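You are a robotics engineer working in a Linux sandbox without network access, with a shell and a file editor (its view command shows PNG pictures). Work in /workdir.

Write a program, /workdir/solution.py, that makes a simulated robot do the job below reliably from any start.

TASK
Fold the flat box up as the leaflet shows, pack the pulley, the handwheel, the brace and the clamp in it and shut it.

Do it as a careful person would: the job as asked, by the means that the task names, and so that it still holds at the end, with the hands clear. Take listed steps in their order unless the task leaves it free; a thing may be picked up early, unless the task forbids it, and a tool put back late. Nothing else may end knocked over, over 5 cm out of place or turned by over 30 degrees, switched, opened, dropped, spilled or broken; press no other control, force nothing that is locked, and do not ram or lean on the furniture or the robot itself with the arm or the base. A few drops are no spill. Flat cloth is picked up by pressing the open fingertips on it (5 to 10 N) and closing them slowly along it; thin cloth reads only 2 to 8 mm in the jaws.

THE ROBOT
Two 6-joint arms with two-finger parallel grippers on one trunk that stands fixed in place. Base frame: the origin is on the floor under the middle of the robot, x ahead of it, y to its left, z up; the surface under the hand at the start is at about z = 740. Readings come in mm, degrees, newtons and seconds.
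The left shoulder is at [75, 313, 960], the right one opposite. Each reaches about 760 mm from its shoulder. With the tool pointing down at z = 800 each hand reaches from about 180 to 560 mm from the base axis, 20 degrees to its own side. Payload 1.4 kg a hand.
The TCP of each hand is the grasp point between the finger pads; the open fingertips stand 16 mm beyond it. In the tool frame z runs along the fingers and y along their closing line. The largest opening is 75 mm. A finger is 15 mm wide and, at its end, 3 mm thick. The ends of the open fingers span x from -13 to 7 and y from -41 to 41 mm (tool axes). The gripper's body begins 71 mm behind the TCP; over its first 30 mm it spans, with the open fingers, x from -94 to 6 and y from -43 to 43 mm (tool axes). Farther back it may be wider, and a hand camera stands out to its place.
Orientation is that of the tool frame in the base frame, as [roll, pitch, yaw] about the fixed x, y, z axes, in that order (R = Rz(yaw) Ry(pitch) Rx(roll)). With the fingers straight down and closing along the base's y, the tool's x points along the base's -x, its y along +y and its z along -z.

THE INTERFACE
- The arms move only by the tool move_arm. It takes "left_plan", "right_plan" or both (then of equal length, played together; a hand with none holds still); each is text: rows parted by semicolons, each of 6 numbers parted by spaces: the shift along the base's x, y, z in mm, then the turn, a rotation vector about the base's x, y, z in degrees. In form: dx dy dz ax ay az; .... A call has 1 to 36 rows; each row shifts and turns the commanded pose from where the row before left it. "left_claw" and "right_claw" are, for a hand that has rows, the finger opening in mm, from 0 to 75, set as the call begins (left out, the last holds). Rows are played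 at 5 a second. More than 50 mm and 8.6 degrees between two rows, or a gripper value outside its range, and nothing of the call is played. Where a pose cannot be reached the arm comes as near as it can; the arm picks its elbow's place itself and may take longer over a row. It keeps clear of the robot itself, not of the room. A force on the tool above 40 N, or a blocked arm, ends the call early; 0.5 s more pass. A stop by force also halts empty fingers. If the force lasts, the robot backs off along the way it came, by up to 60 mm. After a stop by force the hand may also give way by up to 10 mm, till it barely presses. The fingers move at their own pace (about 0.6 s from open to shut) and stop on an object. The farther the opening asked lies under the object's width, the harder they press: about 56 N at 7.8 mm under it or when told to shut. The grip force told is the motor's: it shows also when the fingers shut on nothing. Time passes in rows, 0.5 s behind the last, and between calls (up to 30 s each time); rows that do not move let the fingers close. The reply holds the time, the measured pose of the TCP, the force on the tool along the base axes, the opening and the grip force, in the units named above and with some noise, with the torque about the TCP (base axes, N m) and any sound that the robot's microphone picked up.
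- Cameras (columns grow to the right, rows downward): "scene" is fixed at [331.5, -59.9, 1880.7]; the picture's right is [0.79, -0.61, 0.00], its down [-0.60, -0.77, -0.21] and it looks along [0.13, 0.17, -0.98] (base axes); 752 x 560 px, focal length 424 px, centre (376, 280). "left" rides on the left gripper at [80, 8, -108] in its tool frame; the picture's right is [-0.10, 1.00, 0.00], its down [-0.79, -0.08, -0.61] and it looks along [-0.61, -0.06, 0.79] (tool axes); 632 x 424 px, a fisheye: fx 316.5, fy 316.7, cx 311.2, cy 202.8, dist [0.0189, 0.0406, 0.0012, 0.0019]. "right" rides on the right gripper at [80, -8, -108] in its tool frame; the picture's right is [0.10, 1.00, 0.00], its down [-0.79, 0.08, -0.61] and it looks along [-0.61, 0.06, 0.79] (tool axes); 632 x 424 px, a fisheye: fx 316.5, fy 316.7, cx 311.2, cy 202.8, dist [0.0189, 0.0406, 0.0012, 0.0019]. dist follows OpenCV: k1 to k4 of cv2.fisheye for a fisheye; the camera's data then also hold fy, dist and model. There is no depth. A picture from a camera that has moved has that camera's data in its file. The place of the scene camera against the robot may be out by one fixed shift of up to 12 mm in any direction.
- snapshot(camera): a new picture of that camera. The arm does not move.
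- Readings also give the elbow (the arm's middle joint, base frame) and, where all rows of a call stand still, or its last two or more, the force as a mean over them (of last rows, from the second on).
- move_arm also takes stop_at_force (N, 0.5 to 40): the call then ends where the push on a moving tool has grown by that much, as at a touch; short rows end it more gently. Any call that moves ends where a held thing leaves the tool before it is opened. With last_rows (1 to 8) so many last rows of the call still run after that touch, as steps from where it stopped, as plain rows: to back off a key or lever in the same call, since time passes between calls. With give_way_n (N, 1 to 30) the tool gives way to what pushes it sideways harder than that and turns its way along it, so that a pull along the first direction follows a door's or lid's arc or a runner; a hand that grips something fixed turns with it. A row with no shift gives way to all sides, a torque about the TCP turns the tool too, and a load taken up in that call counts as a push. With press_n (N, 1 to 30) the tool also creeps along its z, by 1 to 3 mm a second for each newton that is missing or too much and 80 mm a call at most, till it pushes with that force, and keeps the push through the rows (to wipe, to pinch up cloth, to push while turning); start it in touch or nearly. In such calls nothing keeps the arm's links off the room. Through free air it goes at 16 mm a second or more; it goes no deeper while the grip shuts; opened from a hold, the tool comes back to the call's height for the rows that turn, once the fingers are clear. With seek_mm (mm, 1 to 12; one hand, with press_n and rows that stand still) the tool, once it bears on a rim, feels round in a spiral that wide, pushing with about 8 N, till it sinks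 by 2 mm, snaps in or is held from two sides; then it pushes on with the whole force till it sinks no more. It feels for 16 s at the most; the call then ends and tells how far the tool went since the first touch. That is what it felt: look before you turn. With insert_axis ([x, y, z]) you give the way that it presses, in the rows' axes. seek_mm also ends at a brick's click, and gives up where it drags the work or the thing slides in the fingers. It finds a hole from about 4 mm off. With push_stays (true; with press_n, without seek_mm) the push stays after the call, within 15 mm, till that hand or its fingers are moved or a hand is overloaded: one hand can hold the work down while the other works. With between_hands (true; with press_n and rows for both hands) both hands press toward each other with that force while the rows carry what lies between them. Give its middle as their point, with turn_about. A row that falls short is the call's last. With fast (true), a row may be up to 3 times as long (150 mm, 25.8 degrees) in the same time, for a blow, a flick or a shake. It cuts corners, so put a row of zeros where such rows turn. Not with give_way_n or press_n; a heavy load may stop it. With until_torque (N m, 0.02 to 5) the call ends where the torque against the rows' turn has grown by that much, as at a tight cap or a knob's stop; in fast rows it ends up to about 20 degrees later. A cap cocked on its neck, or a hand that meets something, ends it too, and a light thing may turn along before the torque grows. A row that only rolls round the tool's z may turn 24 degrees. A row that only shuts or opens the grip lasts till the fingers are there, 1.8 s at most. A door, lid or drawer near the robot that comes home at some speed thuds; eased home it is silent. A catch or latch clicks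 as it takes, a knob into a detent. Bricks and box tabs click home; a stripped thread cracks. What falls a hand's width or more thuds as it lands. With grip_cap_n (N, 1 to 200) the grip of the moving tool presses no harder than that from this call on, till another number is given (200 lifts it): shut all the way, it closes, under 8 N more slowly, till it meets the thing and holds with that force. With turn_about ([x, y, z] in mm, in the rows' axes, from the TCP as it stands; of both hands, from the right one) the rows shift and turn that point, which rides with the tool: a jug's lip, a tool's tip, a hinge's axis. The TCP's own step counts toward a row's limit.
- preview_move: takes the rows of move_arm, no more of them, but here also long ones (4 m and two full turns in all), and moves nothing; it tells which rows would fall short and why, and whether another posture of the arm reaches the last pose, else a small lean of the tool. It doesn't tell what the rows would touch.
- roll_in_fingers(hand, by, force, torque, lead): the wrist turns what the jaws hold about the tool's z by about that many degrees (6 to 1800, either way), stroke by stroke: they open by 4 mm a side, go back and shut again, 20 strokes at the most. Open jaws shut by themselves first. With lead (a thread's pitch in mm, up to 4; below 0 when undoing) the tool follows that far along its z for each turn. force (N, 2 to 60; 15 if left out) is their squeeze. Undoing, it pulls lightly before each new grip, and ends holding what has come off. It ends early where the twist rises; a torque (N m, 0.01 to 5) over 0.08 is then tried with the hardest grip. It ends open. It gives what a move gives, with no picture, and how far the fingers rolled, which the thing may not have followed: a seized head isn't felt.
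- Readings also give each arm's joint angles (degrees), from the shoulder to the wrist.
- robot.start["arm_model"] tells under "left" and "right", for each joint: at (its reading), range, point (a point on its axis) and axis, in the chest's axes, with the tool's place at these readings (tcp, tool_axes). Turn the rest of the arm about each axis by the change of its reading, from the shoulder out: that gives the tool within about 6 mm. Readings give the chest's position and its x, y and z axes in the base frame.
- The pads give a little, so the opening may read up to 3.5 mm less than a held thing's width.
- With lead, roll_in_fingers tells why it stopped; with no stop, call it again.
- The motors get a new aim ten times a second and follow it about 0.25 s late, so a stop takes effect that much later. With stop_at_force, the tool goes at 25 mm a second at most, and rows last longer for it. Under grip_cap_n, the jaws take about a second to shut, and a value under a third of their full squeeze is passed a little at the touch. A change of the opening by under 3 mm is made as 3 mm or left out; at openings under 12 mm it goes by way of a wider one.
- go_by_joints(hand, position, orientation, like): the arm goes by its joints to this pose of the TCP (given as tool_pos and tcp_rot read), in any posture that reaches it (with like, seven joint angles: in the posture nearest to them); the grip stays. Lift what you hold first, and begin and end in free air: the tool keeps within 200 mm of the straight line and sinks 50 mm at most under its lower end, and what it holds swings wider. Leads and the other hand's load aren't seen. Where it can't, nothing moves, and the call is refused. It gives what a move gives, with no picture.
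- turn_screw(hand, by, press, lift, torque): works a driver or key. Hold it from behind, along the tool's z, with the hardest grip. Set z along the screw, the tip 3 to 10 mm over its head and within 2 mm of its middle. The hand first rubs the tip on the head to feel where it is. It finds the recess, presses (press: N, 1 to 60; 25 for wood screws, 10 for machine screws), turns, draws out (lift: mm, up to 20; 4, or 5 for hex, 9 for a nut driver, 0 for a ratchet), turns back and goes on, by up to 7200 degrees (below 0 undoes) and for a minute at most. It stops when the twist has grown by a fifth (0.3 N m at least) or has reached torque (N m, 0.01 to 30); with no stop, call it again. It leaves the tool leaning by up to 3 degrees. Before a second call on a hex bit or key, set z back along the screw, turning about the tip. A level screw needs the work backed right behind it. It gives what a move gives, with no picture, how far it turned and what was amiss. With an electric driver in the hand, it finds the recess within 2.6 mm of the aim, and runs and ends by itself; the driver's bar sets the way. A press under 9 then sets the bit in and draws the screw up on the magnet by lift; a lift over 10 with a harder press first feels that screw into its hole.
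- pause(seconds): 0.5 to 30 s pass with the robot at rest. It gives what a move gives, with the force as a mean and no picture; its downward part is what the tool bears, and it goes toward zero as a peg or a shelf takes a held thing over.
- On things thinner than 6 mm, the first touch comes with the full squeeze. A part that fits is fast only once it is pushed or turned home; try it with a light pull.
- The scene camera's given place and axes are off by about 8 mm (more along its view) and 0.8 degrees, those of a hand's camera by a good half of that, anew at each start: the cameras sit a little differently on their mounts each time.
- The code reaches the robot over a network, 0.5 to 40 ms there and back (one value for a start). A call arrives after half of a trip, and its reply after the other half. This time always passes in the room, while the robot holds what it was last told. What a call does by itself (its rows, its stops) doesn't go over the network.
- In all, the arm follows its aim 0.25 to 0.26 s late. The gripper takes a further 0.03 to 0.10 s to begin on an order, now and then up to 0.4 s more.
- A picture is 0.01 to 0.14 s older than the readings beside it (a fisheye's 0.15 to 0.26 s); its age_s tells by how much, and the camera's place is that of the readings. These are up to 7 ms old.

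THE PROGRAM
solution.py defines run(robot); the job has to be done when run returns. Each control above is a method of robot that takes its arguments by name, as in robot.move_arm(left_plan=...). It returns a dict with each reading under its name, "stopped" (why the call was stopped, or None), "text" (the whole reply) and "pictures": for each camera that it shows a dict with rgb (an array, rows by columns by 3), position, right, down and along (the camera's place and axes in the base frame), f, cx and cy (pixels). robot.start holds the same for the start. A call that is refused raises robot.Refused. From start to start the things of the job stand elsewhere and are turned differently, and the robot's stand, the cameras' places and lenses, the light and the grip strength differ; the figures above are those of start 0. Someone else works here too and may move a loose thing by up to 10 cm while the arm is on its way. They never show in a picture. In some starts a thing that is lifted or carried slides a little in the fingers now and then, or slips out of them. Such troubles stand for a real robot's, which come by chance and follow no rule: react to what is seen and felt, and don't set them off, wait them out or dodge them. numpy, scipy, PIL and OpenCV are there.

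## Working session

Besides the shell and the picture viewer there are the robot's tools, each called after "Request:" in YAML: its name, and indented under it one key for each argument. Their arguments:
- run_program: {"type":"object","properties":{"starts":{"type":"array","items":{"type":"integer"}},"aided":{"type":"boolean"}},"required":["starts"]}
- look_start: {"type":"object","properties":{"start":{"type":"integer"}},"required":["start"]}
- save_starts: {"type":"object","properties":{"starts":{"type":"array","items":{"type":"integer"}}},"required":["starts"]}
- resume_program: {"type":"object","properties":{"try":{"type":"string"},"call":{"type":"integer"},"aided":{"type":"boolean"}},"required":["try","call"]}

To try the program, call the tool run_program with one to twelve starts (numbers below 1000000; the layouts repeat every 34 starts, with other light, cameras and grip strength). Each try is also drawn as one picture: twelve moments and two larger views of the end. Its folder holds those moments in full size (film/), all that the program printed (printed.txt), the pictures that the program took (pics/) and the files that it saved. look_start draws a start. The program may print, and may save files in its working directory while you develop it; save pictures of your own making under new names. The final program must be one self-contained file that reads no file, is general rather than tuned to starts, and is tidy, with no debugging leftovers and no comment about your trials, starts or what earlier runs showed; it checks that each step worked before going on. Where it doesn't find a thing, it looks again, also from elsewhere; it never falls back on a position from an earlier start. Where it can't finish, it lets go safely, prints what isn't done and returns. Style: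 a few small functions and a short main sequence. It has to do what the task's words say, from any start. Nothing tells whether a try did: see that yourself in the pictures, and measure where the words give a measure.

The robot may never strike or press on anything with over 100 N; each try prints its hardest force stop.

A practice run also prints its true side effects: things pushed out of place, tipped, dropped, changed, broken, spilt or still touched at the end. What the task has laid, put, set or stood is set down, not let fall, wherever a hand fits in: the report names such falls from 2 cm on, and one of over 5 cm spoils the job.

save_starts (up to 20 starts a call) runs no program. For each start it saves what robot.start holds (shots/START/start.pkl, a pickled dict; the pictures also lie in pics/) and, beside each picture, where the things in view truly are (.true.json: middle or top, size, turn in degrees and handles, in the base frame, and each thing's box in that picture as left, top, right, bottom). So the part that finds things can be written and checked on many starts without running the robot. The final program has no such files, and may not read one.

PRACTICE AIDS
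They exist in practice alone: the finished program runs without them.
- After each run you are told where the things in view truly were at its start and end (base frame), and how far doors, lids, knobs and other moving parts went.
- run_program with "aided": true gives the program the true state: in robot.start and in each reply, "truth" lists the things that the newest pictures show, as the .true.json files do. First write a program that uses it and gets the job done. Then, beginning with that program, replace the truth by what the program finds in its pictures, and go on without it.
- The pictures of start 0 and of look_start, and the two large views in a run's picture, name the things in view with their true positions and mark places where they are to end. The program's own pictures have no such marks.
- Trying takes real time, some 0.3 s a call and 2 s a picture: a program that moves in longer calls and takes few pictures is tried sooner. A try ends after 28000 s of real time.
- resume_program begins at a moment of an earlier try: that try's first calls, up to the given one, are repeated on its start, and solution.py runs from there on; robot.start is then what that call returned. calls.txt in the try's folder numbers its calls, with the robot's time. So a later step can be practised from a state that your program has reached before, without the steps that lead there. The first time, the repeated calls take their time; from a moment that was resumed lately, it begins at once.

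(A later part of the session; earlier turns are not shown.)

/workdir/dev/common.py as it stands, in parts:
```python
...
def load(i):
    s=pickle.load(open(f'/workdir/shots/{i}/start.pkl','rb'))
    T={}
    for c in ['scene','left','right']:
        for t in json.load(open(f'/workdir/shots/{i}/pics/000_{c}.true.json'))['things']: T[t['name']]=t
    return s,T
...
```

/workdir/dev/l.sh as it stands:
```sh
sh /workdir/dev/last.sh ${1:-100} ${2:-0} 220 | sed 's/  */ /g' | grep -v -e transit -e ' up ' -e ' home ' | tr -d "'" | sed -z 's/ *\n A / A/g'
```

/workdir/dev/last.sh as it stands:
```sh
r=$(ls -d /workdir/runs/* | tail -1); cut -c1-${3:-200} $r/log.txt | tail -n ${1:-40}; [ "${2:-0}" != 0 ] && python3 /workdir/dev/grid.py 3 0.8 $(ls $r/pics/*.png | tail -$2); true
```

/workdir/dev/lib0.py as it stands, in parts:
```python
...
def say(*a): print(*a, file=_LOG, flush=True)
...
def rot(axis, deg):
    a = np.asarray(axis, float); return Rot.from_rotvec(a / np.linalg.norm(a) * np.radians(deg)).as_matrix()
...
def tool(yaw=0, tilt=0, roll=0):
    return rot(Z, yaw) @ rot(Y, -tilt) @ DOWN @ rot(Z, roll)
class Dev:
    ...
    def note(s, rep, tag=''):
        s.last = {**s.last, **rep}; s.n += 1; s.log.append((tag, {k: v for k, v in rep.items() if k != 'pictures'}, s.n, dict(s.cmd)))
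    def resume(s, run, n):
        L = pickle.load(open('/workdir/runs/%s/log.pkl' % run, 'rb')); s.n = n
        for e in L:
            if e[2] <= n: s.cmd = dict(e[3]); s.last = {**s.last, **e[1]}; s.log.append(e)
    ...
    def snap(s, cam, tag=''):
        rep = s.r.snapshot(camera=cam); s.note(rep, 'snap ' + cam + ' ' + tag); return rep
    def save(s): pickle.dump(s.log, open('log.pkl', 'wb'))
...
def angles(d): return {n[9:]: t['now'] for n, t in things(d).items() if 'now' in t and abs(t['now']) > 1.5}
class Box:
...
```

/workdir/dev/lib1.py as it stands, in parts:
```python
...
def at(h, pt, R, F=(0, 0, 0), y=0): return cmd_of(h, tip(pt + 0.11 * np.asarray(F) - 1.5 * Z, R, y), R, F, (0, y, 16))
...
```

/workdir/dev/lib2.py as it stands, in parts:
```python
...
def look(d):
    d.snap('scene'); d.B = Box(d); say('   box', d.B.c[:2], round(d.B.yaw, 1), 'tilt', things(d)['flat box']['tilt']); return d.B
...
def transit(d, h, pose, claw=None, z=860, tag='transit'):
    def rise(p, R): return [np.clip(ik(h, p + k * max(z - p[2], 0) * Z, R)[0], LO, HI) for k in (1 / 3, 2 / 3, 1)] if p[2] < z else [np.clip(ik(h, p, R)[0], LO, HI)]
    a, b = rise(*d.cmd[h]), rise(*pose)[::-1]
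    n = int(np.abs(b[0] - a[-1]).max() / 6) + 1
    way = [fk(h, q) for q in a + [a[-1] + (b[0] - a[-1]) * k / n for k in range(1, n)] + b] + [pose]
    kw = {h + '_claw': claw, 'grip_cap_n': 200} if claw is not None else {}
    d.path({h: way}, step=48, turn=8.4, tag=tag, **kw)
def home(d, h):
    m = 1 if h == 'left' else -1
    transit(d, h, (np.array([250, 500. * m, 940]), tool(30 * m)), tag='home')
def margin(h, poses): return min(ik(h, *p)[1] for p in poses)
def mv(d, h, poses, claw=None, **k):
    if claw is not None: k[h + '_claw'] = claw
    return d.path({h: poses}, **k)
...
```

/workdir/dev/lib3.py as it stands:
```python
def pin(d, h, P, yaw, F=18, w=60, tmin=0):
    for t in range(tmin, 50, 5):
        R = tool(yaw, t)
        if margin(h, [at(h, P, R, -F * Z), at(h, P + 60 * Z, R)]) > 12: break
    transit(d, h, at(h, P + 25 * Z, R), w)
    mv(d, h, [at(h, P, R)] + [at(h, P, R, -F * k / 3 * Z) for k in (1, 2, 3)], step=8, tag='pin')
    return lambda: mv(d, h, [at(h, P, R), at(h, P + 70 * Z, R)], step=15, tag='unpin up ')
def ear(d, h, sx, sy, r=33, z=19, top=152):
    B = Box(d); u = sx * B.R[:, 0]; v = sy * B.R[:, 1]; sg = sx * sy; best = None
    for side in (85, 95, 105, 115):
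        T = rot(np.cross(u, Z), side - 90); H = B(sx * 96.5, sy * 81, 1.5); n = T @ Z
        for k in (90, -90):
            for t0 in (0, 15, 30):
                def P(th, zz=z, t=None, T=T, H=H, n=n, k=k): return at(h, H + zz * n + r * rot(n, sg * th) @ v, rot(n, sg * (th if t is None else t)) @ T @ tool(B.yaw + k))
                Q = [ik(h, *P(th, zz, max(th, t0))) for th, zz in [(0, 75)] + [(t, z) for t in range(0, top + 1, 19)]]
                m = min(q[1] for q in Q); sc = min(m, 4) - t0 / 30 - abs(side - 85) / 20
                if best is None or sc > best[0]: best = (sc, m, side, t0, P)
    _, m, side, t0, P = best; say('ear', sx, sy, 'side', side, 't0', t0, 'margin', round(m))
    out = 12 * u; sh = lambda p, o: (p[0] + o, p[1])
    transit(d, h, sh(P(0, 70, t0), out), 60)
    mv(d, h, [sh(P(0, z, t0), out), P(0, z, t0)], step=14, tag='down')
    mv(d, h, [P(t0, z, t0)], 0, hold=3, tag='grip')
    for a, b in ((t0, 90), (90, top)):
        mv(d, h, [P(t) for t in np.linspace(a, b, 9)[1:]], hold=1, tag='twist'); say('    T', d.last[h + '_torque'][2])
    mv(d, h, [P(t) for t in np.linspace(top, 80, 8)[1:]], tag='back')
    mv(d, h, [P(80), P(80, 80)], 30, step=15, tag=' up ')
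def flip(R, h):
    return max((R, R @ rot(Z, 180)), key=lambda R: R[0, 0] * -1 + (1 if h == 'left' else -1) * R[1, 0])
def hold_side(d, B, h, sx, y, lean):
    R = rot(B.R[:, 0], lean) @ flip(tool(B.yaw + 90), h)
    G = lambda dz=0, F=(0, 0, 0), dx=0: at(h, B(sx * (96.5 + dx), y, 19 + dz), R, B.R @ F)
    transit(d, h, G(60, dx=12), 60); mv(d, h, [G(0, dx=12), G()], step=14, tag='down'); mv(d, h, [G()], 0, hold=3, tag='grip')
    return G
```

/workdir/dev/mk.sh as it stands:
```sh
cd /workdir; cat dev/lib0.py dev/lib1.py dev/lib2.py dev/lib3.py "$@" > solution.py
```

View /workdir/view/g.jpg

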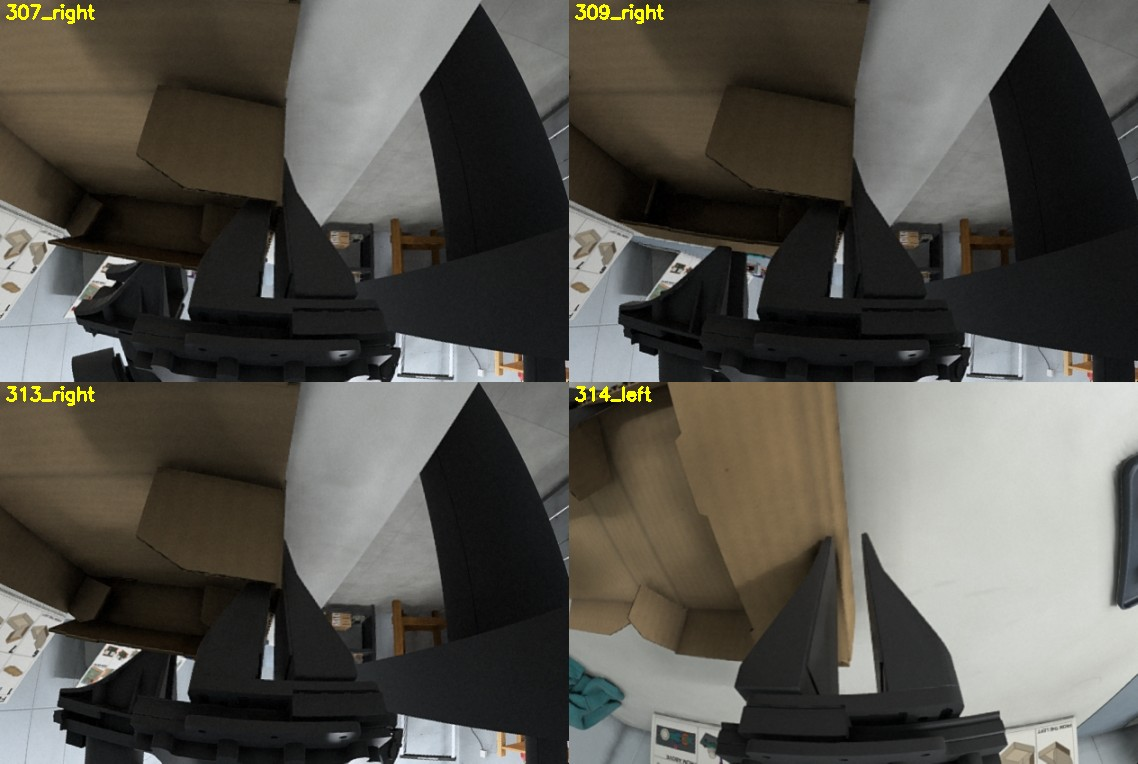

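```bash
cd /workdir; cat > dev/e22.py <<'EOF'
def run(robot):
    d = Dev(robot); d.resume('042_start5', 206); d.B = B = Box(d); h = 'right'
    un = pin(d, 'left', B(-30, -160, 3), B.yaw + 90, tmin=25, F=15)
    u = B.R[:, 0]; v = np.cross(Z, u); H = B(96.5, 0, 1.5); R0 = flip(tool(B.yaw + 90), h); s = np.sign(R0[:, 1] @ u)
    def P(th, r, phi, y=0, f=0, off=0):
        e = rot(v, -th) @ u; n = rot(v, -90) @ e
        return at(h, H + r * e - off * n + (0 if f else 0), rot(v, -phi) @ R0, f * n, y=s * y)
    transit(d, h, P(70, 90, -5), 60); mv(d, h, [P(70, 30, -5)], step=14); mv(d, h, [P(80, 30, -5)], 0, hold=3, tag='grip')
    def turn(top, wait):
        mv(d, h, [P(t, 30, t - 90, 0, 2) for t in np.linspace(90, top, 5)], 0, hold=2, tag='turn')
        if wait: d.note(robot.pause(seconds=wait))
        mv(d, h, [P(t, 30, t - 90) for t in np.linspace(top, 80, 5)], tag='back')
        mv(d, h, [P(75, 30, -10)], 30, hold=3, tag='open'); say(angles(d)); d.snap('right'); say(angles(d))
    turn(135, 0); turn(135, 30); turn(135, 0)
    for f in (20, 32):
        mv(d, h, [P(t, 38, min(t - 90, 40), 0, 2) for t in np.linspace(90, 132, 5)], 0, hold=1, tag='turn')
        mv(d, h, [P(136, 41, 40, 12, 8, 1.5)], 24, hold=1, tag='open')
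        mv(d, h, [P(140, 42, 30, 12, f / 2, 1.5), P(145, 42, 25, 12, f, 1.5)], step=5, hold=3, tag='press')
        mv(d, h, [P(t, 38, t - 105, 12, (t - 80) / 10, 1.5) for t in np.linspace(135, 80, 5)], tag='back')
        mv(d, h, [P(75, 30, -10)], 30, hold=3, tag='open'); d.snap('right'); say(angles(d))
    d.save()
EOF
sh dev/mk.sh dev/e22.py
```

```text
(no output)
```

Request:
resume_program:
  try: "042_start5"
  call: 206
  aided: true

```text
start 5: the program ran to its end; ended at 431 s after 30 calls; force stops 0; side effects: flatbox inner is still touched; picture: runs/049_start5/film.png
truly, at the start (base frame, mm): flat box middle [483.0, -30.0, 741.0], turned 174.0 degrees; pulley middle [395.0, 237.0, 753.0], turned 27.0 degrees; flat box inside top [483.0, -31.0, 743.0], turned 174.0 degrees; handwheel middle [465.0, 272.0, 753.0], turned 37.0 degrees; brace middle [360.0, 306.0, 753.0], turned 19.0 degrees; clamp middle [429.0, 342.0, 753.0], turned 52.0 degrees; order tray middle [412.0, 289.0, 745.0], turned 27.0 degrees; flat box right side middle [363.0, -16.0, 741.0], turned to 0.0 degrees (shut 90.0, open 0.0); flat box right back ear middle [351.0, -123.0, 741.0], turned to 0.0 degrees (shut 90.0, open 0.0); flat box right front ear middle [375.0, 93.0, 741.0], turned to -0.0 degrees (shut 90.0, open 0.0); flat box right lid wing middle [349.0, -230.0, 741.0], turned to 0.0 degrees (shut 90.0, open 0.0); flat box inner wall middle [501.0, 132.0, 741.0], turned to 0.0 degrees (shut 90.0, open 0.0); flat box back wall middle [471.0, -137.0, 741.0], turned to -0.0 degrees (shut 90.0, open 0.0); flat box wall top middle [498.0, 105.0, 741.0], turned to -0.0 degrees (shut 90.0, open 0.0); flat box front wall middle [495.0, 78.0,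 741.0], turned to -0.0 degrees (shut 90.0, open 0.0); flat box lid middle [459.0, -240.0, 741.0], turned to 0.0 degrees (shut 90.0, open 0.0)
truly, at the end (base frame, mm): flat box middle [431.0, -95.0, 741.0], turned -177.0 degrees; pulley middle [395.0, 237.0, 753.0], turned 27.0 degrees; flat box inside top [431.0, -96.0, 743.0], turned -177.0 degrees; handwheel middle [465.0, 272.0, 753.0], turned 37.0 degrees; brace middle [360.0, 306.0, 753.0], turned 19.0 degrees; clamp middle [429.0, 342.0, 753.0], turned 52.0 degrees; flat box right side middle [332.0, -99.0, 766.0], turned to 84.8 degrees (shut 90.0, open 0.0); flat box inner wall middle [423.0, 68.0, 741.0], turned to 0.2 degrees (shut 90.0, open 0.0); flat box wall top middle [424.0, 41.0, 741.0], turned to -0.2 degrees (shut 90.0, open 0.0); flat box front wall middle [426.0, 14.0, 742.0], turned to 0.0 degrees (shut 90.0, open 0.0); flat box right front ear middle [324.0, 10.0, 765.0], turned to -5.6 degrees (shut 90.0, open 0.0); flat box left front ear middle [533.0, 20.0, 763.0], turned to 0.1 degrees (shut 90.0, open 0.0); flat box right back ear middle [334.0, -207.0, 765.0], turned to -5.7 degrees (shut 90.0, open 0.0); flat box back wall middle [436.0, -203.0, 741.0], turned to 0.0 degrees (shut 90.0, open 0.0); flat box left side middle [538.0, -90.0, 763.0], turned to 63.7 degrees (shut 90.0, open 0.0); order tray middle [412.0, 289.0, 745.0], turned 27.0 degrees
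truly, parts that move: flat box right side turns from 90 (shut) to 0 (open) degrees: 0 at the start, 0 to 144 on the way, 84.8 at the end; flat box right back ear turns from 90 (shut) to 0 (open) degrees: 0 at the start, -15.2 to 0.3 on the way, -5.7 at the end; flat box right front ear turns from 90 (shut) to 0 (open) degrees: -0 at the start, -15 to 0.2 on the way, -5.6 at the end; flat box right lid wing turns from 90 (shut) to 0 (open) degrees: 0 at the start, 0 to 1 on the way, 1 at the end; flat box inner wall turns from 90 (shut) to 0 (open) degrees: 0 at the start, 0 to 2.8 on the way, 0.2 at the end; flat box back wall turns from 90 (shut) to 0 (open) degrees: -0 at the start, -0 to 1.4 on the way, 0 at the end; flat box wall top turns from 90 (shut) to 0 (open) degrees: -0 at the start, -0.4 to 1.9 on the way, -0.2 at the end; flat box front wall turns from 90 (shut) to 0 (open) degrees: -0 at the start, -6 to 0.3 on the way, 0 at the end
```

```bash
cd /workdir; sh dev/l.sh 200
```

```text
208 pin l tip [ -28 -162 2] F [ -2 0 -24] w 59.8 g 0 
210 r tip [102 0 24] F [-3 -3 -2] w 59.8 g 0 
211 grip r tip [97 -1 25] F [-1 1 -1] w 2.2 g 58 {right side: 83.2}
212 turn STOP r tip [79 1 22] F [-6 1 -3] w 2.2 g 58 [right hand out of reach, approached as far as the arm can: row 9 (row 9: joint 4 at its end (1 is at the shoulder); short by 5.0 mm and 5.0 degrees)] {right sid
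213 back STOP r tip [79 1 22] F [-6 -1 -4] w 2.2 g 58 [right hand out of reach, approached as far as the arm can: row 1 (row 1: joint 4 at its end (1 is at the shoulder); short by 4.0 mm and 4.0 degrees)] 
214 open r tip [94 -2 21] F [1 1 0] w 30.2 g 0 {right side: 69.3}
{right side: 69.3, left side: 63.8}
{right side: 69.3, left side: 63.8}
216 turn STOP r tip [75 3 18] F [ 1 4 -1] w 2.2 g 58 [right hand out of reach, approached as far as the arm can: row 10 (row 10: joint 4 at its end (1 is at the shoulder); short by 4.0 mm and 5.0 degrees)] {right s
218 back STOP r tip [75 3 17] F [-1 3 -3] w 2.2 g 58 [right hand out of reach, approached as far as the arm can: row 1 (row 1: joint 4 at its end (1 is at the shoulder); short by 3.0 mm and 4.0 degrees)] 
219 open r tip [93 -6 20] F [ 0 -1 2] w 30.2 g 0 {right side: 75.1}
{right side: 75.1, left side: 63.8}
{right side: 75.1, left side: 63.8}
221 turn STOP r tip [72 -3 20] F [-5 3 -4] w 2.2 g 58 [right hand out of reach, approached as far as the arm can: row 10 (row 10: joint 4 at its end (1 is at the shoulder); short by 5.0 mm and 5.0 degrees)] {right s
222 back STOP r tip [73 -3 18] F [-8 0 -6] w 2.2 g 58 [right hand out of reach, approached as far as the arm can: row 1 (row 1: joint 4 at its end (1 is at the shoulder); short by 2.0 mm and 4.0 degrees)] {front wal
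223 open r tip [94 -3 20] F [0 2 1] w 30.2 g 0 {right side: 75.1}
{right side: 75.1, left side: 63.8}
{right side: 75.1, left side: 63.8}
225 turn STOP r tip [71 -2 22] F [-2 5 2] w 2.2 g 58 [right hand out of reach, approached as far as the arm can: row 10 (row 10: joint 4 at its end (1 is at the shoulder); short by 5.0 mm and 4.0 degrees)] {right s
226 open STOP r tip [61 -2 16] F [-1 2 -1] w 24.5 g 1 [right hand out of reach, approached as far as the arm can: row 1 (row 1: joint 4 at its end (1 is at the shoulder); short by 12.0 mm and 0.0 degrees)] 
227 press r tip [43 -3 8] F [ -9 1 -15] w 25.6 g 8 {right side: 144.0, right front ear: -15.0, right back ear: -15.2}
228 back r tip [82 -1 35] F [-1 -4 -2] w 24.1 g 0 {right side: 82.5, right front ear: -2.7, right back ear: -2.9}
229 open r tip [92 0 22] F [1 1 1] w 30.2 g 0 
{right side: 82.5, right front ear: -2.7, right back ear: -2.9, left side: 63.8}
231 turn STOP r tip [67 0 23] F [-10 0 -3] w 2.2 g 58 [right hand out of reach, approached as far as the arm can: row 10 (row 10: joint 4 at its end (1 is at the shoulder); short by 5.0 mm and 4.0 degrees)] {righ
232 open STOP r tip [58 -2 16] F [-5 -2 -1] w 24.5 g 1 [right hand out of reach, approached as far as the arm can: row 1 (row 1: joint 4 at its end (1 is at the shoulder); short by 12.0 mm and 0.0 degrees)] 
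233 press STOP r tip [54 6 19] F [-2 -2 -3] w 24.5 g 1 stopped in row 26 (right hand): the arm was blocked (hand on something outside); {right side: 117.0, right front ear: -4.9, right back ear: -5.0}
234 back r tip [74 -8 32] F [2 3 1] w 24.1 g 0 {right side: 84.8}
235 open r tip [84 -7 19] F [-1 -1 0] w 30.2 g 0 
{right side: 84.8, right front ear: -5.6, right back ear: -5.7, left side: 63.7}
```

```bash
cd /workdir; cat > dev/e22.py <<'EOF'
def run(robot):
    d = Dev(robot); d.resume('042_start5', 206); h = 'right'
    def wait(t):
        for k in range(int(np.ceil(t / 30))): d.note(robot.pause(seconds=min(30, t)))
    for sx in (-1, 1):
        B = look(d); u = sx * B.R[:, 0]; v = np.cross(Z, u); H = B(sx * 96.5, 0, 1.5); R0 = flip(tool(B.yaw + 90), h); s = np.sign(R0[:, 1] @ u)
        def P(th, r, phi, y=0, f=0, off=0, fz=0):
            e = rot(v, -th) @ u; n = rot(v, -90) @ e
            return at(h, H + r * e - off * n, rot(v, -phi) @ R0, f * n - fz * Z, y=s * y)
        transit(d, h, P(78, 90, -3), 60); mv(d, h, [P(70, 33, -3)], step=14); mv(d, h, [P(80, 33, -3)], 0, hold=3, tag='grip')
        def turn(top, t):
            mv(d, h, [P(t, 33, t - 90, 0, 0, 0, 2) for t in np.linspace(90, top, 5)], 0, hold=2, tag='turn'); wait(t)
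            mv(d, h, [P(t, 33, t - 90) for t in np.linspace(top, 85, 5)], tag=' up ')
            mv(d, h, [P(82, 33, -5)], 30, hold=3, tag=' up '); d.snap('right'); say(t, angles(d))
        if sx < 0:
            for t in (0, 10, 30, 60, 120): turn(138, t)
        else:
            mv(d, h, [P(t, 33, t - 90, 0, 0, 0, 2) for t in np.linspace(90, 124, 5)], 0, hold=1, tag='turn')
            mv(d, h, [P(124, 33, 32, 0, 4, 0, 5)], tag='load')
            mv(d, h, [P(126, 35, 28, 8, 4, 1.5, 6)], 16, hold=1, tag='open')
            mv(d, h, [P(138, 38, 20, 8, 4, 1.5, 10), P(148, 39, 12, 8, 4, 1.5, 16), P(158, 40, 5, 8, 4, 1.5, 22)], step=5, hold=3, tag='press'); wait(10)
            mv(d, h, [P(t, 36, 5, 8, (t - 80) / 15, 1.5, max(t - 110, 0) / 4) for t in np.linspace(145, 85, 5)], 30, tag='back')
        mv(d, h, [P(85, 100, 0)], 40, hold=3, tag=' up ')
    home(d, h); look(d); say(angles(d))
    d.save()
EOF
sh dev/mk.sh dev/e22.py
```

```text
(no output)
```

Request:
resume_program:
  try: "042_start5"
  call: 206
  aided: true

```text
start 5: the program ran to its end; ended at 642 s after 46 calls; force stops 0; side effects: none; picture: runs/050_start5/film.png
truly, at the start (base frame, mm): flat box middle [483.0, -30.0, 741.0], turned 174.0 degrees; pulley middle [395.0, 237.0, 753.0], turned 27.0 degrees; flat box inside top [483.0, -31.0, 743.0], turned 174.0 degrees; handwheel middle [465.0, 272.0, 753.0], turned 37.0 degrees; brace middle [360.0, 306.0, 753.0], turned 19.0 degrees; clamp middle [429.0, 342.0, 753.0], turned 52.0 degrees; order tray middle [412.0, 289.0, 745.0], turned 27.0 degrees; flat box right side middle [363.0, -16.0, 741.0], turned to 0.0 degrees (shut 90.0, open 0.0); flat box right back ear middle [351.0, -123.0, 741.0], turned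 to 0.0 degrees (shut 90.0, open 0.0); flat box right front ear middle [375.0, 93.0, 741.0], turned to -0.0 degrees (shut 90.0, open 0.0); flat box right lid wing middle [349.0, -230.0, 741.0], turned to 0.0 degrees (shut 90.0, open 0.0); flat box inner wall middle [501.0, 132.0, 741.0], turned to 0.0 degrees (shut 90.0, open 0.0); flat box back wall middle [471.0, -137.0, 741.0], turned to -0.0 degrees (shut 90.0, open 0.0); flat box wall top middle [498.0, 105.0, 741.0], turned to -0.0 degrees (shut 90.0, open 0.0); flat box front wall middle [495.0, 78.0, 741.0], turned to -0.0 degrees (shut 90.0, open 0.0); flat box lid middle [459.0, -240.0, 741.0], turned to 0.0 degrees (shut 90.0, open 0.0)
truly, at the end (base frame, mm): flat box middle [454.0, -49.0, 742.0], turned 174.0 degrees; pulley middle [395.0, 237.0, 753.0], turned 27.0 degrees; flat box inside top [454.0, -51.0, 743.0], turned 174.0 degrees; handwheel middle [465.0, 272.0, 753.0], turned 37.0 degrees; brace middle [360.0, 306.0, 753.0], turned 19.0 degrees; clamp middle [429.0, 342.0, 753.0], turned 52.0 degrees; flat box lid flap middle [424.0, -346.0, 759.0], turned to 64.5 degrees (shut 90.0, open 0.0); folded teal t-shirt middle [461.0, -641.0, 771.0], turned -89.0 degrees; folded teal t-shirt middle [470.0, -637.0, 750.0], turned -91.0 degrees; flat box right lid wing middle [323.0, -251.0, 742.0], turned to 0.8 degrees (shut 90.0, open 0.0); order tray middle [412.0, 289.0, 745.0], turned 27.0 degrees; flat box lid middle [433.0, -259.0, 741.0], turned to 0.0 degrees (shut 90.0, open 0.0); flat box left lid wing middle [531.0, -272.0, 759.0], turned to 67.0 degrees (shut 90.0, open 0.0); flat box right back ear middle [335.0, -145.0, 762.0], turned to 0.2 degrees (shut 90.0, open 0.0); flat box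 back wall middle [443.0, -157.0, 742.0], turned to -0.0 degrees (shut 90.0, open 0.0); fan carrier middle [636.0, 639.0, 764.0], turned 0.0 degrees
truly, parts that move: flat box right side turns from 90 (shut) to 0 (open) degrees: 0 at the start, 0 to 121.3 on the way, 59.2 at the end; flat box right back ear turns from 90 (shut) to 0 (open) degrees: 0 at the start, 0 to 0.3 on the way, 0.2 at the end; flat box right front ear turns from 90 (shut) to 0 (open) degrees: -0 at the start, -0 to 0.2 on the way, 0.1 at the end; flat box right lid wing turns from 90 (shut) to 0 (open) degrees: 0 at the start, 0 to 1 on the way, 0.8 at the end; flat box inner wall turns from 90 (shut) to 0 (open) degrees: 0 at the start, 0 to 0 on the way, 0 at the end; flat box back wall turns from 90 (shut) to 0 (open) degrees: -0 at the start, -0.1 to 1.1 on the way, -0 at the end; flat box wall top turns from 90 (shut) to 0 (open) degrees: -0 at the start, -0 to 0.1 on the way, 0 at the end; flat box front wall turns from 90 (shut) to 0 (open) degrees: -0 at the start, -0 to 0.3 on the way, 0.1 at the end
```

```bash
cd /workdir; sh dev/l.sh 200 | cut -c1-170
```

```text
 box [408. -92.] 177.0 tilt 0
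209 r tip [-101 5 26] F [-6 -4 -1] w 59.8 g 0 
210 grip r tip [-94 5 30] F [ 2 1 -5] w 2.2 g 58 {left side: 86.8}
211 turn r tip [-77 0 22] F [-3 -3 -5] w 2.2 g 58 {left side: 139.2, left back ear: -5.9, left front ear: -5.8}
0 {left side: 75.0, left lid wing: 67.1, right side: 64.6}
215 turn r tip [-83 -4 28] F [-3 -4 -8] w 2.2 g 58 {left side: 139.8, right side: 64.3}
10 {left side: 83.0, left lid wing: 67.1, right side: 64.2}
220 turn r tip [-76 0 20] F [-2 -4 -4] w 2.2 g 58 {left side: 138.5}
30 {left side: 82.3, left lid wing: 67.1, right side: 63.9}
225 turn r tip [-79 -1 21] F [-3 -3 -5] w 2.2 g 58 {left side: 138.8}
60 {left side: 82.2, left lid wing: 67.1, right side: 63.7}
231 turn r tip [-79 -2 22] F [-2 -3 -5] w 2.2 g 58 {left side: 138.8}
120 {left side: 82.1, left lid wing: 67.0, right side: 63.5}
 box [416.4 -44.8] 176.8 tilt 0
242 r tip [103 -1 28] F [-1 0 -1] w 60.1 g 0 
243 grip r tip [91 0 33] F [ 0 0 -6] w 2.2 g 58 {right side: 83.7}
244 turn STOP r tip [76 3 29] F [ 3 3 -8] w 1.8 g 58 [right hand out of reach, approached as far as the arm can: row 9 (row 9: joint 4 at its end (1 is at the shoulder); 
245 load r tip [73 1 26] F [ 4 3 -19] w 1.8 g 58 {right side: 121.3}
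246 open r tip [53 -8 5] F [-4 -5 -3] w 15.8 g 0 {right side: 99.5}
247 press r tip [49 -8 -1] F [ -3 1 -23] w 15.5 g 0 {right side: 81.9}
249 back r tip [86 -4 25] F [3 2 0] w 29.5 g 0 {right side: 59.2}
 box [454. -49.] 174.0 tilt 0
{lid flap: 64.5, left lid wing: 67.0}
```

```bash
cd /workdir; python3 - <<'EOF'
s=open('dev/lib3.py').read()
s=s.replace("r=33, z=19, top=152","r=38, z=25, top=124").replace("for side in (85, 95, 105, 115):","for side in (86,):")
s=s.replace("""            for t0 in (0, 15, 30):
                def P(th, zz=z, t=None, T=T, H=H, n=n, k=k): return at(h, H + zz * n + r * rot(n, sg * th) @ v, rot(n, sg * (th if t is None else t)) @ T @ tool(B.yaw + k))""",
"""            for t0, lam in [(a, b) for a in (0, 15, 30) for b in (0, 10, -10, 20, -20)]:
                def P(th, zz=z, t=None, T=T, H=H, n=n, k=k, lam=lam): return at(h, H + zz * n + r * rot(n, sg * th) @ v, rot(n, sg * (th if t is None else t)) @ T @ rot(u, lam) @ tool(B.yaw + k))""")
s=s.replace("range(0, top + 1, 19)","range(0, top + 1, 31)").replace("abs(side - 85) / 20","abs(lam) / 20").replace("(sc, m, side, t0, P)","(sc, m, lam, t0, P)").replace("'side', side","'lam', side")
s=s.replace("""    for a, b in ((t0, 90), (90, top)):
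        mv(d, h, [P(t) for t in np.linspace(a, b, 9)[1:]], hold=1, tag='twist'); say('    T', d.last[h + '_torque'][2])
""","""    mv(d, h, [P(t) for t in np.linspace(t0, top, 17)[1:]], hold=1, tag='twist'); wait(d)
""").replace("step=14, tag='down')\n    mv(d, h, [P(t0, z, t0)], 0, hold=3, tag='grip')","step=14, tag=' up ')\n    mv(d, h, [P(t0, z, t0)], 0, hold=3, tag=' up ')").replace("80, 8)[1:]], tag='back')","80, 8)[1:]], tag=' up ')").replace("out = 12 * u","out = 5 * u")
s+='''def wait(d, t=10): d.note(d.r.pause(seconds=t))
def turn(d, h, hx, hy, ang, th0, top, r=33):
    B = Box(d); u = rot(Z, ang) @ B.R[:, 0]; v = np.cross(Z, u); H = B(hx, hy, 1.5); best = None
    for k in (90, -90):
        for lam in (0, 10, -10, 20, -20, 30, -30):
            R0 = rot(u, lam) @ tool(B.yaw + ang + k)
            def P(th, r=r, phi=None, fz=0, R0=R0): return at(h, H + r * rot(v, -th) @ u, rot(v, -(th - 90 if phi is None else phi)) @ R0, -fz * Z)
            m = margin(h, [P(80, 90, -3), P(80), P(top)]); sc = min(m, 4) - abs(lam) / 20
            if best is None or sc > best[0]: best = (sc, m, lam, P)
    _, m, lam, P = best; say('turn', hx, hy, 'lam', lam, 'margin', round(m))
    transit(d, h, P((th0 + 90) / 2, 90, -3), 60); mv(d, h, [P(th0, r, -3)], step=14, tag=' up '); mv(d, h, [P(82, r, -5)], 0, hold=3, tag=' up ')
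    mv(d, h, [P(t, r, None, 2) for t in np.linspace(90, top, 8)], hold=1, tag='turn'); wait(d)
    e = .64 * (top - 10)
    mv(d, h, [P(t) for t in np.linspace(top, max(e, 85), 6)], tag=' up '); mv(d, h, [P(e, r, -3), P(e, 100, -3)], 30, step=15, tag=' up ')
'''
open('dev/lib3.py','w').write(s)
EOF
cat > dev/e23.py <<'EOF'
def run(robot):
    d = Dev(robot); d.resume('042_start5', 206); h = 'right'; look(d)
    turn(d, h, -96.5, 0, 180, 65, 146); look(d); turn(d, h, 96.5, 0, 0, 65, 118); B = look(d)
    un = pin(d, 'right', B(0, 210, 3), B.yaw - 90, tmin=10, F=12)
    ear(d, 'left', 1, -1); look(d); ear(d, 'left', -1, -1); un(); home(d, 'right'); B = look(d)
    un = pin(d, 'left', B(0, -160, 3), B.yaw + 90, tmin=25, F=12)
    ear(d, 'right', 1, 1); ear(d, 'right', -1, 1); un(); home(d, 'right'); home(d, 'left'); look(d); say(angles(d))
    d.save()
EOF
sh dev/mk.sh dev/e23.py
```

```text
(no output)
```

Request:
resume_program:
  try: "042_start5"
  call: 206
  aided: true

```text
start 5: the program ran to its end; ended at 537 s after 57 calls; force stops 0; side effects: none; picture: runs/051_start5/film.png
truly, at the start (base frame, mm): flat box middle [483.0, -30.0, 741.0], turned 174.0 degrees; pulley middle [395.0, 237.0, 753.0], turned 27.0 degrees; flat box inside top [483.0, -31.0, 743.0], turned 174.0 degrees; handwheel middle [465.0, 272.0, 753.0], turned 37.0 degrees; brace middle [360.0, 306.0, 753.0], turned 19.0 degrees; clamp middle [429.0, 342.0, 753.0], turned 52.0 degrees; order tray middle [412.0, 289.0, 745.0], turned 27.0 degrees; flat box right side middle [363.0, -16.0, 741.0], turned to 0.0 degrees (shut 90.0, open 0.0); flat box right back ear middle [351.0, -123.0, 741.0], turned to 0.0 degrees (shut 90.0, open 0.0); flat box right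 front ear middle [375.0, 93.0, 741.0], turned to -0.0 degrees (shut 90.0, open 0.0); flat box right lid wing middle [349.0, -230.0, 741.0], turned to 0.0 degrees (shut 90.0, open 0.0); flat box inner wall middle [501.0, 132.0, 741.0], turned to 0.0 degrees (shut 90.0, open 0.0); flat box back wall middle [471.0, -137.0, 741.0], turned to -0.0 degrees (shut 90.0, open 0.0); flat box wall top middle [498.0, 105.0, 741.0], turned to -0.0 degrees (shut 90.0, open 0.0); flat box front wall middle [495.0, 78.0, 741.0], turned to -0.0 degrees (shut 90.0, open 0.0); flat box lid middle [459.0, -240.0, 741.0], turned to 0.0 degrees (shut 90.0, open 0.0)
truly, at the end (base frame, mm): flat box middle [413.0, -91.0, 742.0], turned 179.0 degrees; pulley middle [395.0, 237.0, 753.0], turned 27.0 degrees; flat box inside top [413.0, -93.0, 743.0], turned 179.0 degrees; handwheel middle [465.0, 272.0, 753.0], turned 37.0 degrees; brace middle [360.0, 306.0, 753.0], turned 19.0 degrees; clamp middle [429.0, 342.0, 753.0], turned 52.0 degrees; flat box lid flap middle [409.0, -389.0, 759.0], turned to 64.5 degrees (shut 90.0, open 0.0); flat box right lid wing middle [300.0, -304.0, 742.0], turned to 0.9 degrees (shut 90.0, open 0.0); folded teal t-shirt middle [461.0, -641.0, 771.0], turned -89.0 degrees; folded teal t-shirt middle [470.0, -637.0, 750.0], turned -91.0 degrees; flat box lid middle [410.0, -302.0, 741.0], turned to 0.0 degrees (shut 90.0, open 0.0); order tray middle [412.0, 289.0, 745.0], turned 27.0 degrees; flat box left lid wing middle [509.0, -307.0, 759.0], turned to 67.1 degrees (shut 90.0, open 0.0); flat box right back ear middle [329.0, -178.0, 774.0], turned to 73.3 degrees (shut 90.0, open 0.0); flat box back wall middle [412.0, -199.0, 742.0], turned to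 -0.0 degrees (shut 90.0, open 0.0); flat box left back ear middle [485.0, -180.0, 768.0], turned to 73.1 degrees (shut 90.0, open 0.0)
truly, parts that move: flat box right side turns from 90 (shut) to 0 (open) degrees: 0 at the start, 0 to 116.1 on the way, 65.6 at the end; flat box right back ear turns from 90 (shut) to 0 (open) degrees: 0 at the start, 0 to 124.3 on the way, 73.3 at the end; flat box right front ear turns from 90 (shut) to 0 (open) degrees: -0 at the start, -0 to 123.4 on the way, 72.6 at the end; flat box right lid wing turns from 90 (shut) to 0 (open) degrees: 0 at the start, 0 to 1 on the way, 0.9 at the end; flat box inner wall turns from 90 (shut) to 0 (open) degrees: 0 at the start, 0 to 0.5 on the way, 0.3 at the end; flat box back wall turns from 90 (shut) to 0 (open) degrees: -0 at the start, -7.6 to 0.2 on the way, -0 at the end; flat box wall top turns from 90 (shut) to 0 (open) degrees: -0 at the start, -0.3 to -0 on the way, -0.3 at the end; flat box front wall turns from 90 (shut) to 0 (open) degrees: -0 at the start, -0.4 to 1.8 on the way, 0.2 at the end
```

```bash
cd /workdir; sh dev/l.sh 200 | cut -c1-170; tail -1 runs/051_start5/calls.txt
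```

```text
 box [408. -92.] 177.0 tilt 0
turn -96.5 0 lam 10 margin 12
211 turn r tip [-77 -4 18] F [ 1 -1 -7] w 2.9 g 58 {left side: 141.3, left back ear: -6.6, left front ear: -6.6}
 box [412.6 -87.2] 177.8 tilt 0
turn 96.5 0 lam 0 margin 8
219 turn r tip [77 2 27] F [-3 -2 -5] w 2.2 g 58 {right side: 116.0}
 box [418. -90.6] 177.9 tilt 0
225 pin r tip [ -3 210 -1] F [ 0 0 -24] w 60.1 g 0 
ear 1 -1 lam 0 t0 15 margin 7
229 twist l tip [ 65 -58 27] F [-1 0 0] w 2.2 g 58 {right front ear: 123.3, lid: 1.6, right side: 84.7, back wall: -1.9}
 box [415.6 -90. ] 178.3 tilt 0
ear -1 -1 lam -10 t0 0 margin -2
237 twist l tip [-54 -58 29] F [-7 -3 -7] w 2.2 g 58 {lid: 5.9, left front ear: 121.4, front wall: 1.8, back wall: -7.6}
 box [412.4 -90.4] 179.1 tilt 0
245 pin l tip [ 2 -162 2] F [ -3 1 -22] w 59.8 g 0 
ear 1 1 lam 0 t0 0 margin 18
249 twist r tip [67 60 24] F [ 0 -1 -2] w 2.2 g 58 {right back ear: 124.2}
ear -1 1 lam 0 t0 0 margin 9
256 twist r tip [-67 60 23] F [-3 -2 -1] w 2.2 g 58 {left back ear: 123.6, left side: 84.9}
 box [413. -91.] 179.0 tilt 0
{lid flap: 64.5, left lid wing: 67.1, right back ear: 73.3, left back ear: 73.1}
263 537.2 s snapshot
```

```bash
cd /workdir; cat > dev/e21.py <<'EOF'
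def run(robot):
    d = Dev(robot); d.resume('051_start5', 263); d.B = B = Box(d); h = 'left'
    G = hold_side(d, B, 'right', 1, 50, -30)
    def P(y, z, lean, w=0, fy=0, fz=0, x=0):
        R = rot(B.R[:, 0], lean) @ flip(tool(B.yaw), h); s = np.sign(R[:, 1] @ B.R[:, 1])
        return at(h, B(x, y, z), R, B.R @ [0, fy, fz], y=s * w / 2)
    transit(d, h, P(-205, 30, 50), 0)
    mv(d, 'right', [G(35)], step=12, tag=' up ')
    mv(d, h, [P(-205, 6, 50), P(-170, 6, 50)], step=12, tag=' up ')
    mv(d, 'right', [G(0), G(0, (0, 0, -12))], step=12, tag='lower'); B = look(d)
    mv(d, h, [P(-84 - 80 * np.cos(e), 1.5 + 80 * np.sin(e), 50 - 10 * e / 1.3, 0, 2 * np.sin(e), 2 * np.cos(e)) for e in np.radians([10, 25, 40, 55, 70])], step=14, tag='sweep')
    mv(d, h, [P(-95, 78, 40, 40, 2), P(-80, 76, 40, 40, 3, -1)], 40, step=10, tag='top'); B = look(d)
    mv(d, h, [P(-62, 68, 40, 40, 3, -3), P(-54, 54, 35, 40, 3, -4)], step=8, tag='over')
    mv(d, h, [P(-53, 42, 25, 40, 3, -6)], step=8, tag='down')
    mv(d, h, [P(-54, 30, 10, 40, 2, -6)], step=8, tag='down'); d.snap('right'); d.snap('scene')
    if d.last['left_contact_force'][2] < 20:
        mv(d, h, [P(-64, 22, 3, 26, 2, -4)], 26, step=8, tag='close')
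        mv(d, h, [P(-76, 20, 0, 10, 2, -4)], 0, step=8, hold=3, tag='pinch'); d.snap('right'); d.snap('left'); d.snap('scene'); say(angles(d))
        mv(d, h, [P(-62, 20, 0, 40)], 40, hold=3, tag='open');
    mv(d, h, [P(-62, 90, 0, 40)], tag='up'); home(d, h); mv(d, 'right', [G(0), G(80)], 40, tag=' up '); home(d, 'right'); look(d); say(angles(d))
    d.save()
EOF
sh dev/mk.sh dev/e21.py
```

```text
(no output)
```

Request:
resume_program:
  try: "051_start5"
  call: 263
  aided: true

```text
start 5: the program ran to its end; ended at 582 s after 27 calls; force stops 0; side effects: none; picture: runs/052_start5/film.png
truly, at the start (base frame, mm): flat box middle [483.0, -30.0, 741.0], turned 174.0 degrees; pulley middle [395.0, 237.0, 753.0], turned 27.0 degrees; flat box inside top [483.0, -31.0, 743.0], turned 174.0 degrees; handwheel middle [465.0, 272.0, 753.0], turned 37.0 degrees; brace middle [360.0, 306.0, 753.0], turned 19.0 degrees; clamp middle [429.0, 342.0, 753.0], turned 52.0 degrees; order tray middle [412.0, 289.0, 745.0], turned 27.0 degrees; flat box right side middle [363.0, -16.0, 741.0], turned to 0.0 degrees (shut 90.0, open 0.0); flat box right back ear middle [351.0, -123.0, 741.0], turned to 0.0 degrees (shut 90.0, open 0.0); flat box right front ear middle [375.0, 93.0, 741.0], turned to -0.0 degrees (shut 90.0, open 0.0); flat box right lid wing middle [349.0, -230.0, 741.0], turned to 0.0 degrees (shut 90.0, open 0.0); flat box inner wall middle [501.0, 132.0, 741.0], turned to 0.0 degrees (shut 90.0, open 0.0); flat box back wall middle [471.0, -137.0, 741.0], turned to -0.0 degrees (shut 90.0, open 0.0); flat box wall top middle [498.0, 105.0, 741.0], turned to -0.0 degrees (shut 90.0, open 0.0); flat box front wall middle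 [495.0, 78.0, 741.0], turned to -0.0 degrees (shut 90.0, open 0.0); flat box lid middle [459.0, -240.0, 741.0], turned to 0.0 degrees (shut 90.0, open 0.0)
truly, at the end (base frame, mm): flat box middle [418.0, -95.0, 741.0], turned 178.0 degrees; pulley middle [395.0, 237.0, 753.0], turned 27.0 degrees; flat box inside top [418.0, -97.0, 743.0], turned 178.0 degrees; handwheel middle [465.0, 272.0, 753.0], turned 37.0 degrees; brace middle [360.0, 306.0, 753.0], turned 19.0 degrees; clamp middle [429.0, 342.0, 753.0], turned 52.0 degrees; flat box lid flap middle [405.0, -393.0, 759.0], turned to 64.5 degrees (shut 90.0, open 0.0); flat box right lid wing middle [299.0, -304.0, 742.0], turned to 0.9 degrees (shut 90.0, open 0.0); folded teal t-shirt middle [461.0, -641.0, 771.0], turned -89.0 degrees; folded teal t-shirt middle [470.0, -637.0, 750.0], turned -91.0 degrees; flat box lid middle [409.0, -306.0, 742.0], turned to -0.1 degrees (shut 90.0, open 0.0); order tray middle [412.0, 289.0, 745.0], turned 27.0 degrees; flat box left lid wing middle [508.0, -313.0, 759.0], turned to 67.1 degrees (shut 90.0, open 0.0); flat box right back ear middle [332.0, -180.0, 774.0], turned to 73.1 degrees (shut 90.0, open 0.0); flat box back wall middle [414.0, -203.0, 742.0], turned to 0.1 degrees (shut 90.0, open 0.0); flat box left back ear middle [487.0, -187.0, 768.0], turned to 72.8 degrees (shut 90.0, open 0.0)
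truly, parts that move: flat box right side turns from 90 (shut) to 0 (open) degrees: 0 at the start, 0 to 116.1 on the way, 65.7 at the end; flat box right back ear turns from 90 (shut) to 0 (open) degrees: 0 at the start, 0 to 124.3 on the way, 73.1 at the end; flat box right front ear turns from 90 (shut) to 0 (open) degrees: -0 at the start, -0 to 123.4 on the way, 72.7 at the end; flat box right lid wing turns from 90 (shut) to 0 (open) degrees: 0 at the start, 0 to 1 on the way, 0.9 at the end; flat box inner wall turns from 90 (shut) to 0 (open) degrees: 0 at the start, -0.9 to 2.1 on the way, -0.9 at the end; flat box back wall turns from 90 (shut) to 0 (open) degrees: -0 at the start, -7.6 to 0.3 on the way, 0.1 at the end; flat box wall top turns from 90 (shut) to 0 (open) degrees: -0 at the start, -0.3 to 30.5 on the way, 30.5 at the end; flat box front wall turns from 90 (shut) to 0 (open) degrees: -0 at the start, -0.4 to 5.3 on the way, 0.2 at the end
```

```bash
cd /workdir; sh dev/l.sh 200 | cut -c1-220; tail -1 runs/052_start5/calls.txt
```

```text
265 down r tip [92 49 13] F [-2 0 -1] w 60.1 g 0 
266 grip r tip [91 47 13] F [ 0 -1 -3] w 2.2 g 58 {right side: 87.6}
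270 lower r tip [94 52 12] F [ -4 -3 -22] w 2.2 g 58 {inner wall: 2.1, wall top: 2.6, right side: 88.7, front wall: 5.3}
 box [415.4 -93.1] 178.5 tilt 0
272 sweep l tip [ 1 -110 75] F [ 5 -1 1] w 0.0 g 44 {wall top: 30.5}
273 top l tip [ 1 -92 63] F [-4 2 -2] w 40.0 g 0 
 box [417.4 -95.8] 177.5 tilt 0
275 over l tip [ 0 -70 37] F [ 2 -1 0] w 40.0 g 0 
276 down l tip [ -1 -72 25] F [ 3 -2 -1] w 40.0 g 0 
277 down l tip [ -2 -73 18] F [-7 4 -1] w 40.0 g 0 
280 close l tip [ -2 -72 15] F [-4 3 0] w 25.9 g 0 
281 pinch l tip [ -2 -75 14] F [ 8 -5 1] w 0.0 g 45 
{right back ear: 73.2, right side: 88.7, wall top: 30.5, right front ear: 72.9, left front ear: 71.3, left side: 85.2}
285 open l tip [ 1 -81 16] F [ 3 -2 0] w 40.0 g 0 
 box [418. -95.] 178.0 tilt 0
{lid flap: 64.5, left lid wing: 67.1, right back ear: 73.1, left back ear: 72.8}
290 581.6 s snapshot
```

```bash
cd /workdir; sed -i 's/r=38, z=25, top=124/r=41, z=27, top=144/; s/range(0, top + 1, 31)/range(0, top + 1, 36)/' dev/lib3.py
cat >> dev/lib3.py <<'EOF'
def roll(d, h='left'):
    B = look(d); G = hold_side(d, B, 'right', 1, 50, -30)
    def P(y, z, lean, w=0, fy=0, fz=0, x=0):
        R = rot(B.R[:, 0], lean) @ flip(tool(B.yaw), h); s = np.sign(R[:, 1] @ B.R[:, 1])
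        return at(h, B(x, y, z), R, B.R @ [0, fy, fz], y=-s * w / 2)
    transit(d, h, P(-205, 30, 50), 0)
    mv(d, 'right', [G(35)], step=12, tag=' up ')
    mv(d, h, [P(-205, 6, 55), P(-160, 6, 55)], step=12, tag=' up ')
    mv(d, 'right', [G(0), G(0, (0, 0, -12))], step=12, tag=' up '); B = look(d)
    mv(d, h, [P(-126, 7, 55, 0, 3, 1)], step=10, tag='wedge')
    arc = lambda t, r=40: P(-84 - r * np.cos(t) - 5 * np.sin(t), 1.5 + r * np.sin(t) - 3 * np.cos(t), 55 - 5 * t, 0, 4 * np.sin(t), 3 * np.cos(t))
    mv(d, h, [arc(t) for t in np.radians([15, 30, 45])], step=10, tag='sweep')
    mv(d, h, [arc(np.radians(t), r) for t, r in ((60, 38), (75, 35), (85, 33))], step=10, tag='sweep'); B = look(d)
    mv(d, h, [P(-88, 33, 45, 40, 4)], 40, hold=3, tag='top')
    mv(d, h, [P(-88, 33, 28, 40, 3, -2)], tag='over')
    mv(d, h, [P(-88, 31, 12, 40, 2, -5)], tag='down')
    mv(d, h, [P(-88, 26, 0, 40, 2, -6)], tag='down'); d.snap('right')
    if d.last['left_contact_force'][2] < 20:
        mv(d, h, [P(-88, 22, 0, 26, 2, -4)], 26, step=8, tag='close')
        mv(d, h, [P(-86, 20, 0, 10, 2, -4)], 0, step=8, hold=3, tag='pinch'); d.snap('right'); d.snap('left'); say(angles(d))
        mv(d, h, [P(-100, 20, 0, 40)], 40, hold=3, tag='open');
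    mv(d, h, [P(-100, 90, 0, 40)], tag='up'); home(d, h); mv(d, 'right', [G(0), G(80)], 40, tag=' up '); home(d, 'right'); look(d); say(angles(d))
EOF
cat > dev/e23.py <<'EOF'
def run(robot):
    d = Dev(robot); d.resume('051_start5', 224); B = look(d)
    un = pin(d, 'right', B(0, 210, 3), B.yaw - 90, tmin=10, F=12)
    ear(d, 'left', 1, -1); look(d); ear(d, 'left', -1, -1); un(); home(d, 'right'); B = look(d)
    un = pin(d, 'left', B(0, -160, 3), B.yaw + 90, tmin=25, F=12)
    ear(d, 'right', 1, 1); ear(d, 'right', -1, 1); un(); home(d, 'right'); home(d, 'left'); look(d); say(d.n, angles(d))
    roll(d)
    d.save()
EOF
sh dev/mk.sh dev/e23.py; sed -n 219,226p runs/051_start5/calls.txt;  python3 -c "
import pickle;L=pickle.load(open('runs/051_start5/log.pkl','rb'));print([(e[0],e[2]) for e in L if 219<e[2]<226])"
```

```text
219 380.8 s move_arm
220 391.3 s pause
221 393.0 s move_arm
222 394.8 s move_arm
223 394.8 s snapshot
224 398.3 s move_arm
225 400.2 s move_arm
226 406.5 s move_arm
[('', 220), (' up ', 221), (' up ', 222), ('snap scene ', 223), ('transit', 224), ('pin', 225)]
```

```bash
cd /workdir; sed -i "s/'051_start5', 224/'051_start5', 223/" dev/e23.py; sh dev/mk.sh dev/e23.py
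```

```text
(no output)
```

Request:
resume_program:
  try: "051_start5"
  call: 223
  aided: true

```text
start 5: the program ran to its end; ended at 598 s after 64 calls; force stops 0; side effects: none; picture: runs/053_start5/film.png
truly, at the start (base frame, mm): flat box middle [483.0, -30.0, 741.0], turned 174.0 degrees; pulley middle [395.0, 237.0, 753.0], turned 27.0 degrees; flat box inside top [483.0, -31.0, 743.0], turned 174.0 degrees; handwheel middle [465.0, 272.0, 753.0], turned 37.0 degrees; brace middle [360.0, 306.0, 753.0], turned 19.0 degrees; clamp middle [429.0, 342.0, 753.0], turned 52.0 degrees; order tray middle [412.0, 289.0, 745.0], turned 27.0 degrees; flat box right side middle [363.0, -16.0, 741.0], turned to 0.0 degrees (shut 90.0, open 0.0); flat box right back ear middle [351.0, -123.0, 741.0], turned to 0.0 degrees (shut 90.0, open 0.0); flat box right front ear middle [375.0, 93.0, 741.0], turned to -0.0 degrees (shut 90.0, open 0.0); flat box right lid wing middle [349.0, -230.0, 741.0], turned to 0.0 degrees (shut 90.0, open 0.0); flat box inner wall middle [501.0, 132.0, 741.0], turned to 0.0 degrees (shut 90.0, open 0.0); flat box back wall middle [471.0, -137.0, 741.0], turned to -0.0 degrees (shut 90.0, open 0.0); flat box wall top middle [498.0, 105.0, 741.0], turned to -0.0 degrees (shut 90.0, open 0.0); flat box front wall middle [495.0, 78.0, 741.0], turned to -0.0 degrees (shut 90.0, open 0.0); flat box lid middle [459.0, -240.0, 741.0], turned to 0.0 degrees (shut 90.0, open 0.0)
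truly, at the end (base frame, mm): flat box middle [420.0, -97.0, 741.0], turned 177.0 degrees; pulley middle [395.0, 237.0, 753.0], turned 27.0 degrees; flat box inside top [420.0, -98.0, 743.0], turned 177.0 degrees; handwheel middle [465.0, 272.0, 753.0], turned 37.0 degrees; brace middle [360.0, 306.0, 753.0], turned 19.0 degrees; clamp middle [429.0, 342.0, 753.0], turned 52.0 degrees; flat box lid flap middle [406.0, -395.0, 759.0], turned to 64.5 degrees (shut 90.0, open 0.0); flat box right lid wing middle [300.0, -306.0, 742.0], turned to 0.9 degrees (shut 90.0, open 0.0); folded teal t-shirt middle [461.0, -641.0, 771.0], turned -89.0 degrees; folded teal t-shirt middle [470.0, -637.0, 750.0], turned -91.0 degrees; flat box lid middle [410.0, -308.0, 742.0], turned to -0.0 degrees (shut 90.0, open 0.0); order tray middle [412.0, 289.0, 745.0], turned 27.0 degrees; flat box left lid wing middle [509.0, -316.0, 759.0], turned to 67.1 degrees (shut 90.0, open 0.0); flat box right back ear middle [334.0, -178.0, 774.0], turned to 81.0 degrees (shut 90.0, open 0.0); flat box back wall middle [415.0, -205.0, 742.0], turned to 0.0 degrees (shut 90.0, open 0.0); flat box left back ear middle [490.0, -185.0, 769.0], turned to 80.4 degrees (shut 90.0, open 0.0)
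truly, parts that move: flat box right side turns from 90 (shut) to 0 (open) degrees: 0 at the start, 0 to 116.1 on the way, 65.7 at the end; flat box right back ear turns from 90 (shut) to 0 (open) degrees: 0 at the start, 0 to 143.9 on the way, 81 at the end; flat box right front ear turns from 90 (shut) to 0 (open) degrees: -0 at the start, -0 to 143.5 on the way, 85.3 at the end; flat box right lid wing turns from 90 (shut) to 0 (open) degrees: 0 at the start, 0 to 1 on the way, 0.9 at the end; flat box inner wall turns from 90 (shut) to 0 (open) degrees: 0 at the start, 0 to 15.7 on the way, 3.8 at the end; flat box back wall turns from 90 (shut) to 0 (open) degrees: -0 at the start, -10.4 to 0.9 on the way, 0 at the end; flat box wall top turns from 90 (shut) to 0 (open) degrees: -0 at the start, -0.4 to 25.8 on the way, 9.9 at the end; flat box front wall turns from 90 (shut) to 0 (open) degrees: -0 at the start, -0.5 to 91.4 on the way, 49.7 at the end
```

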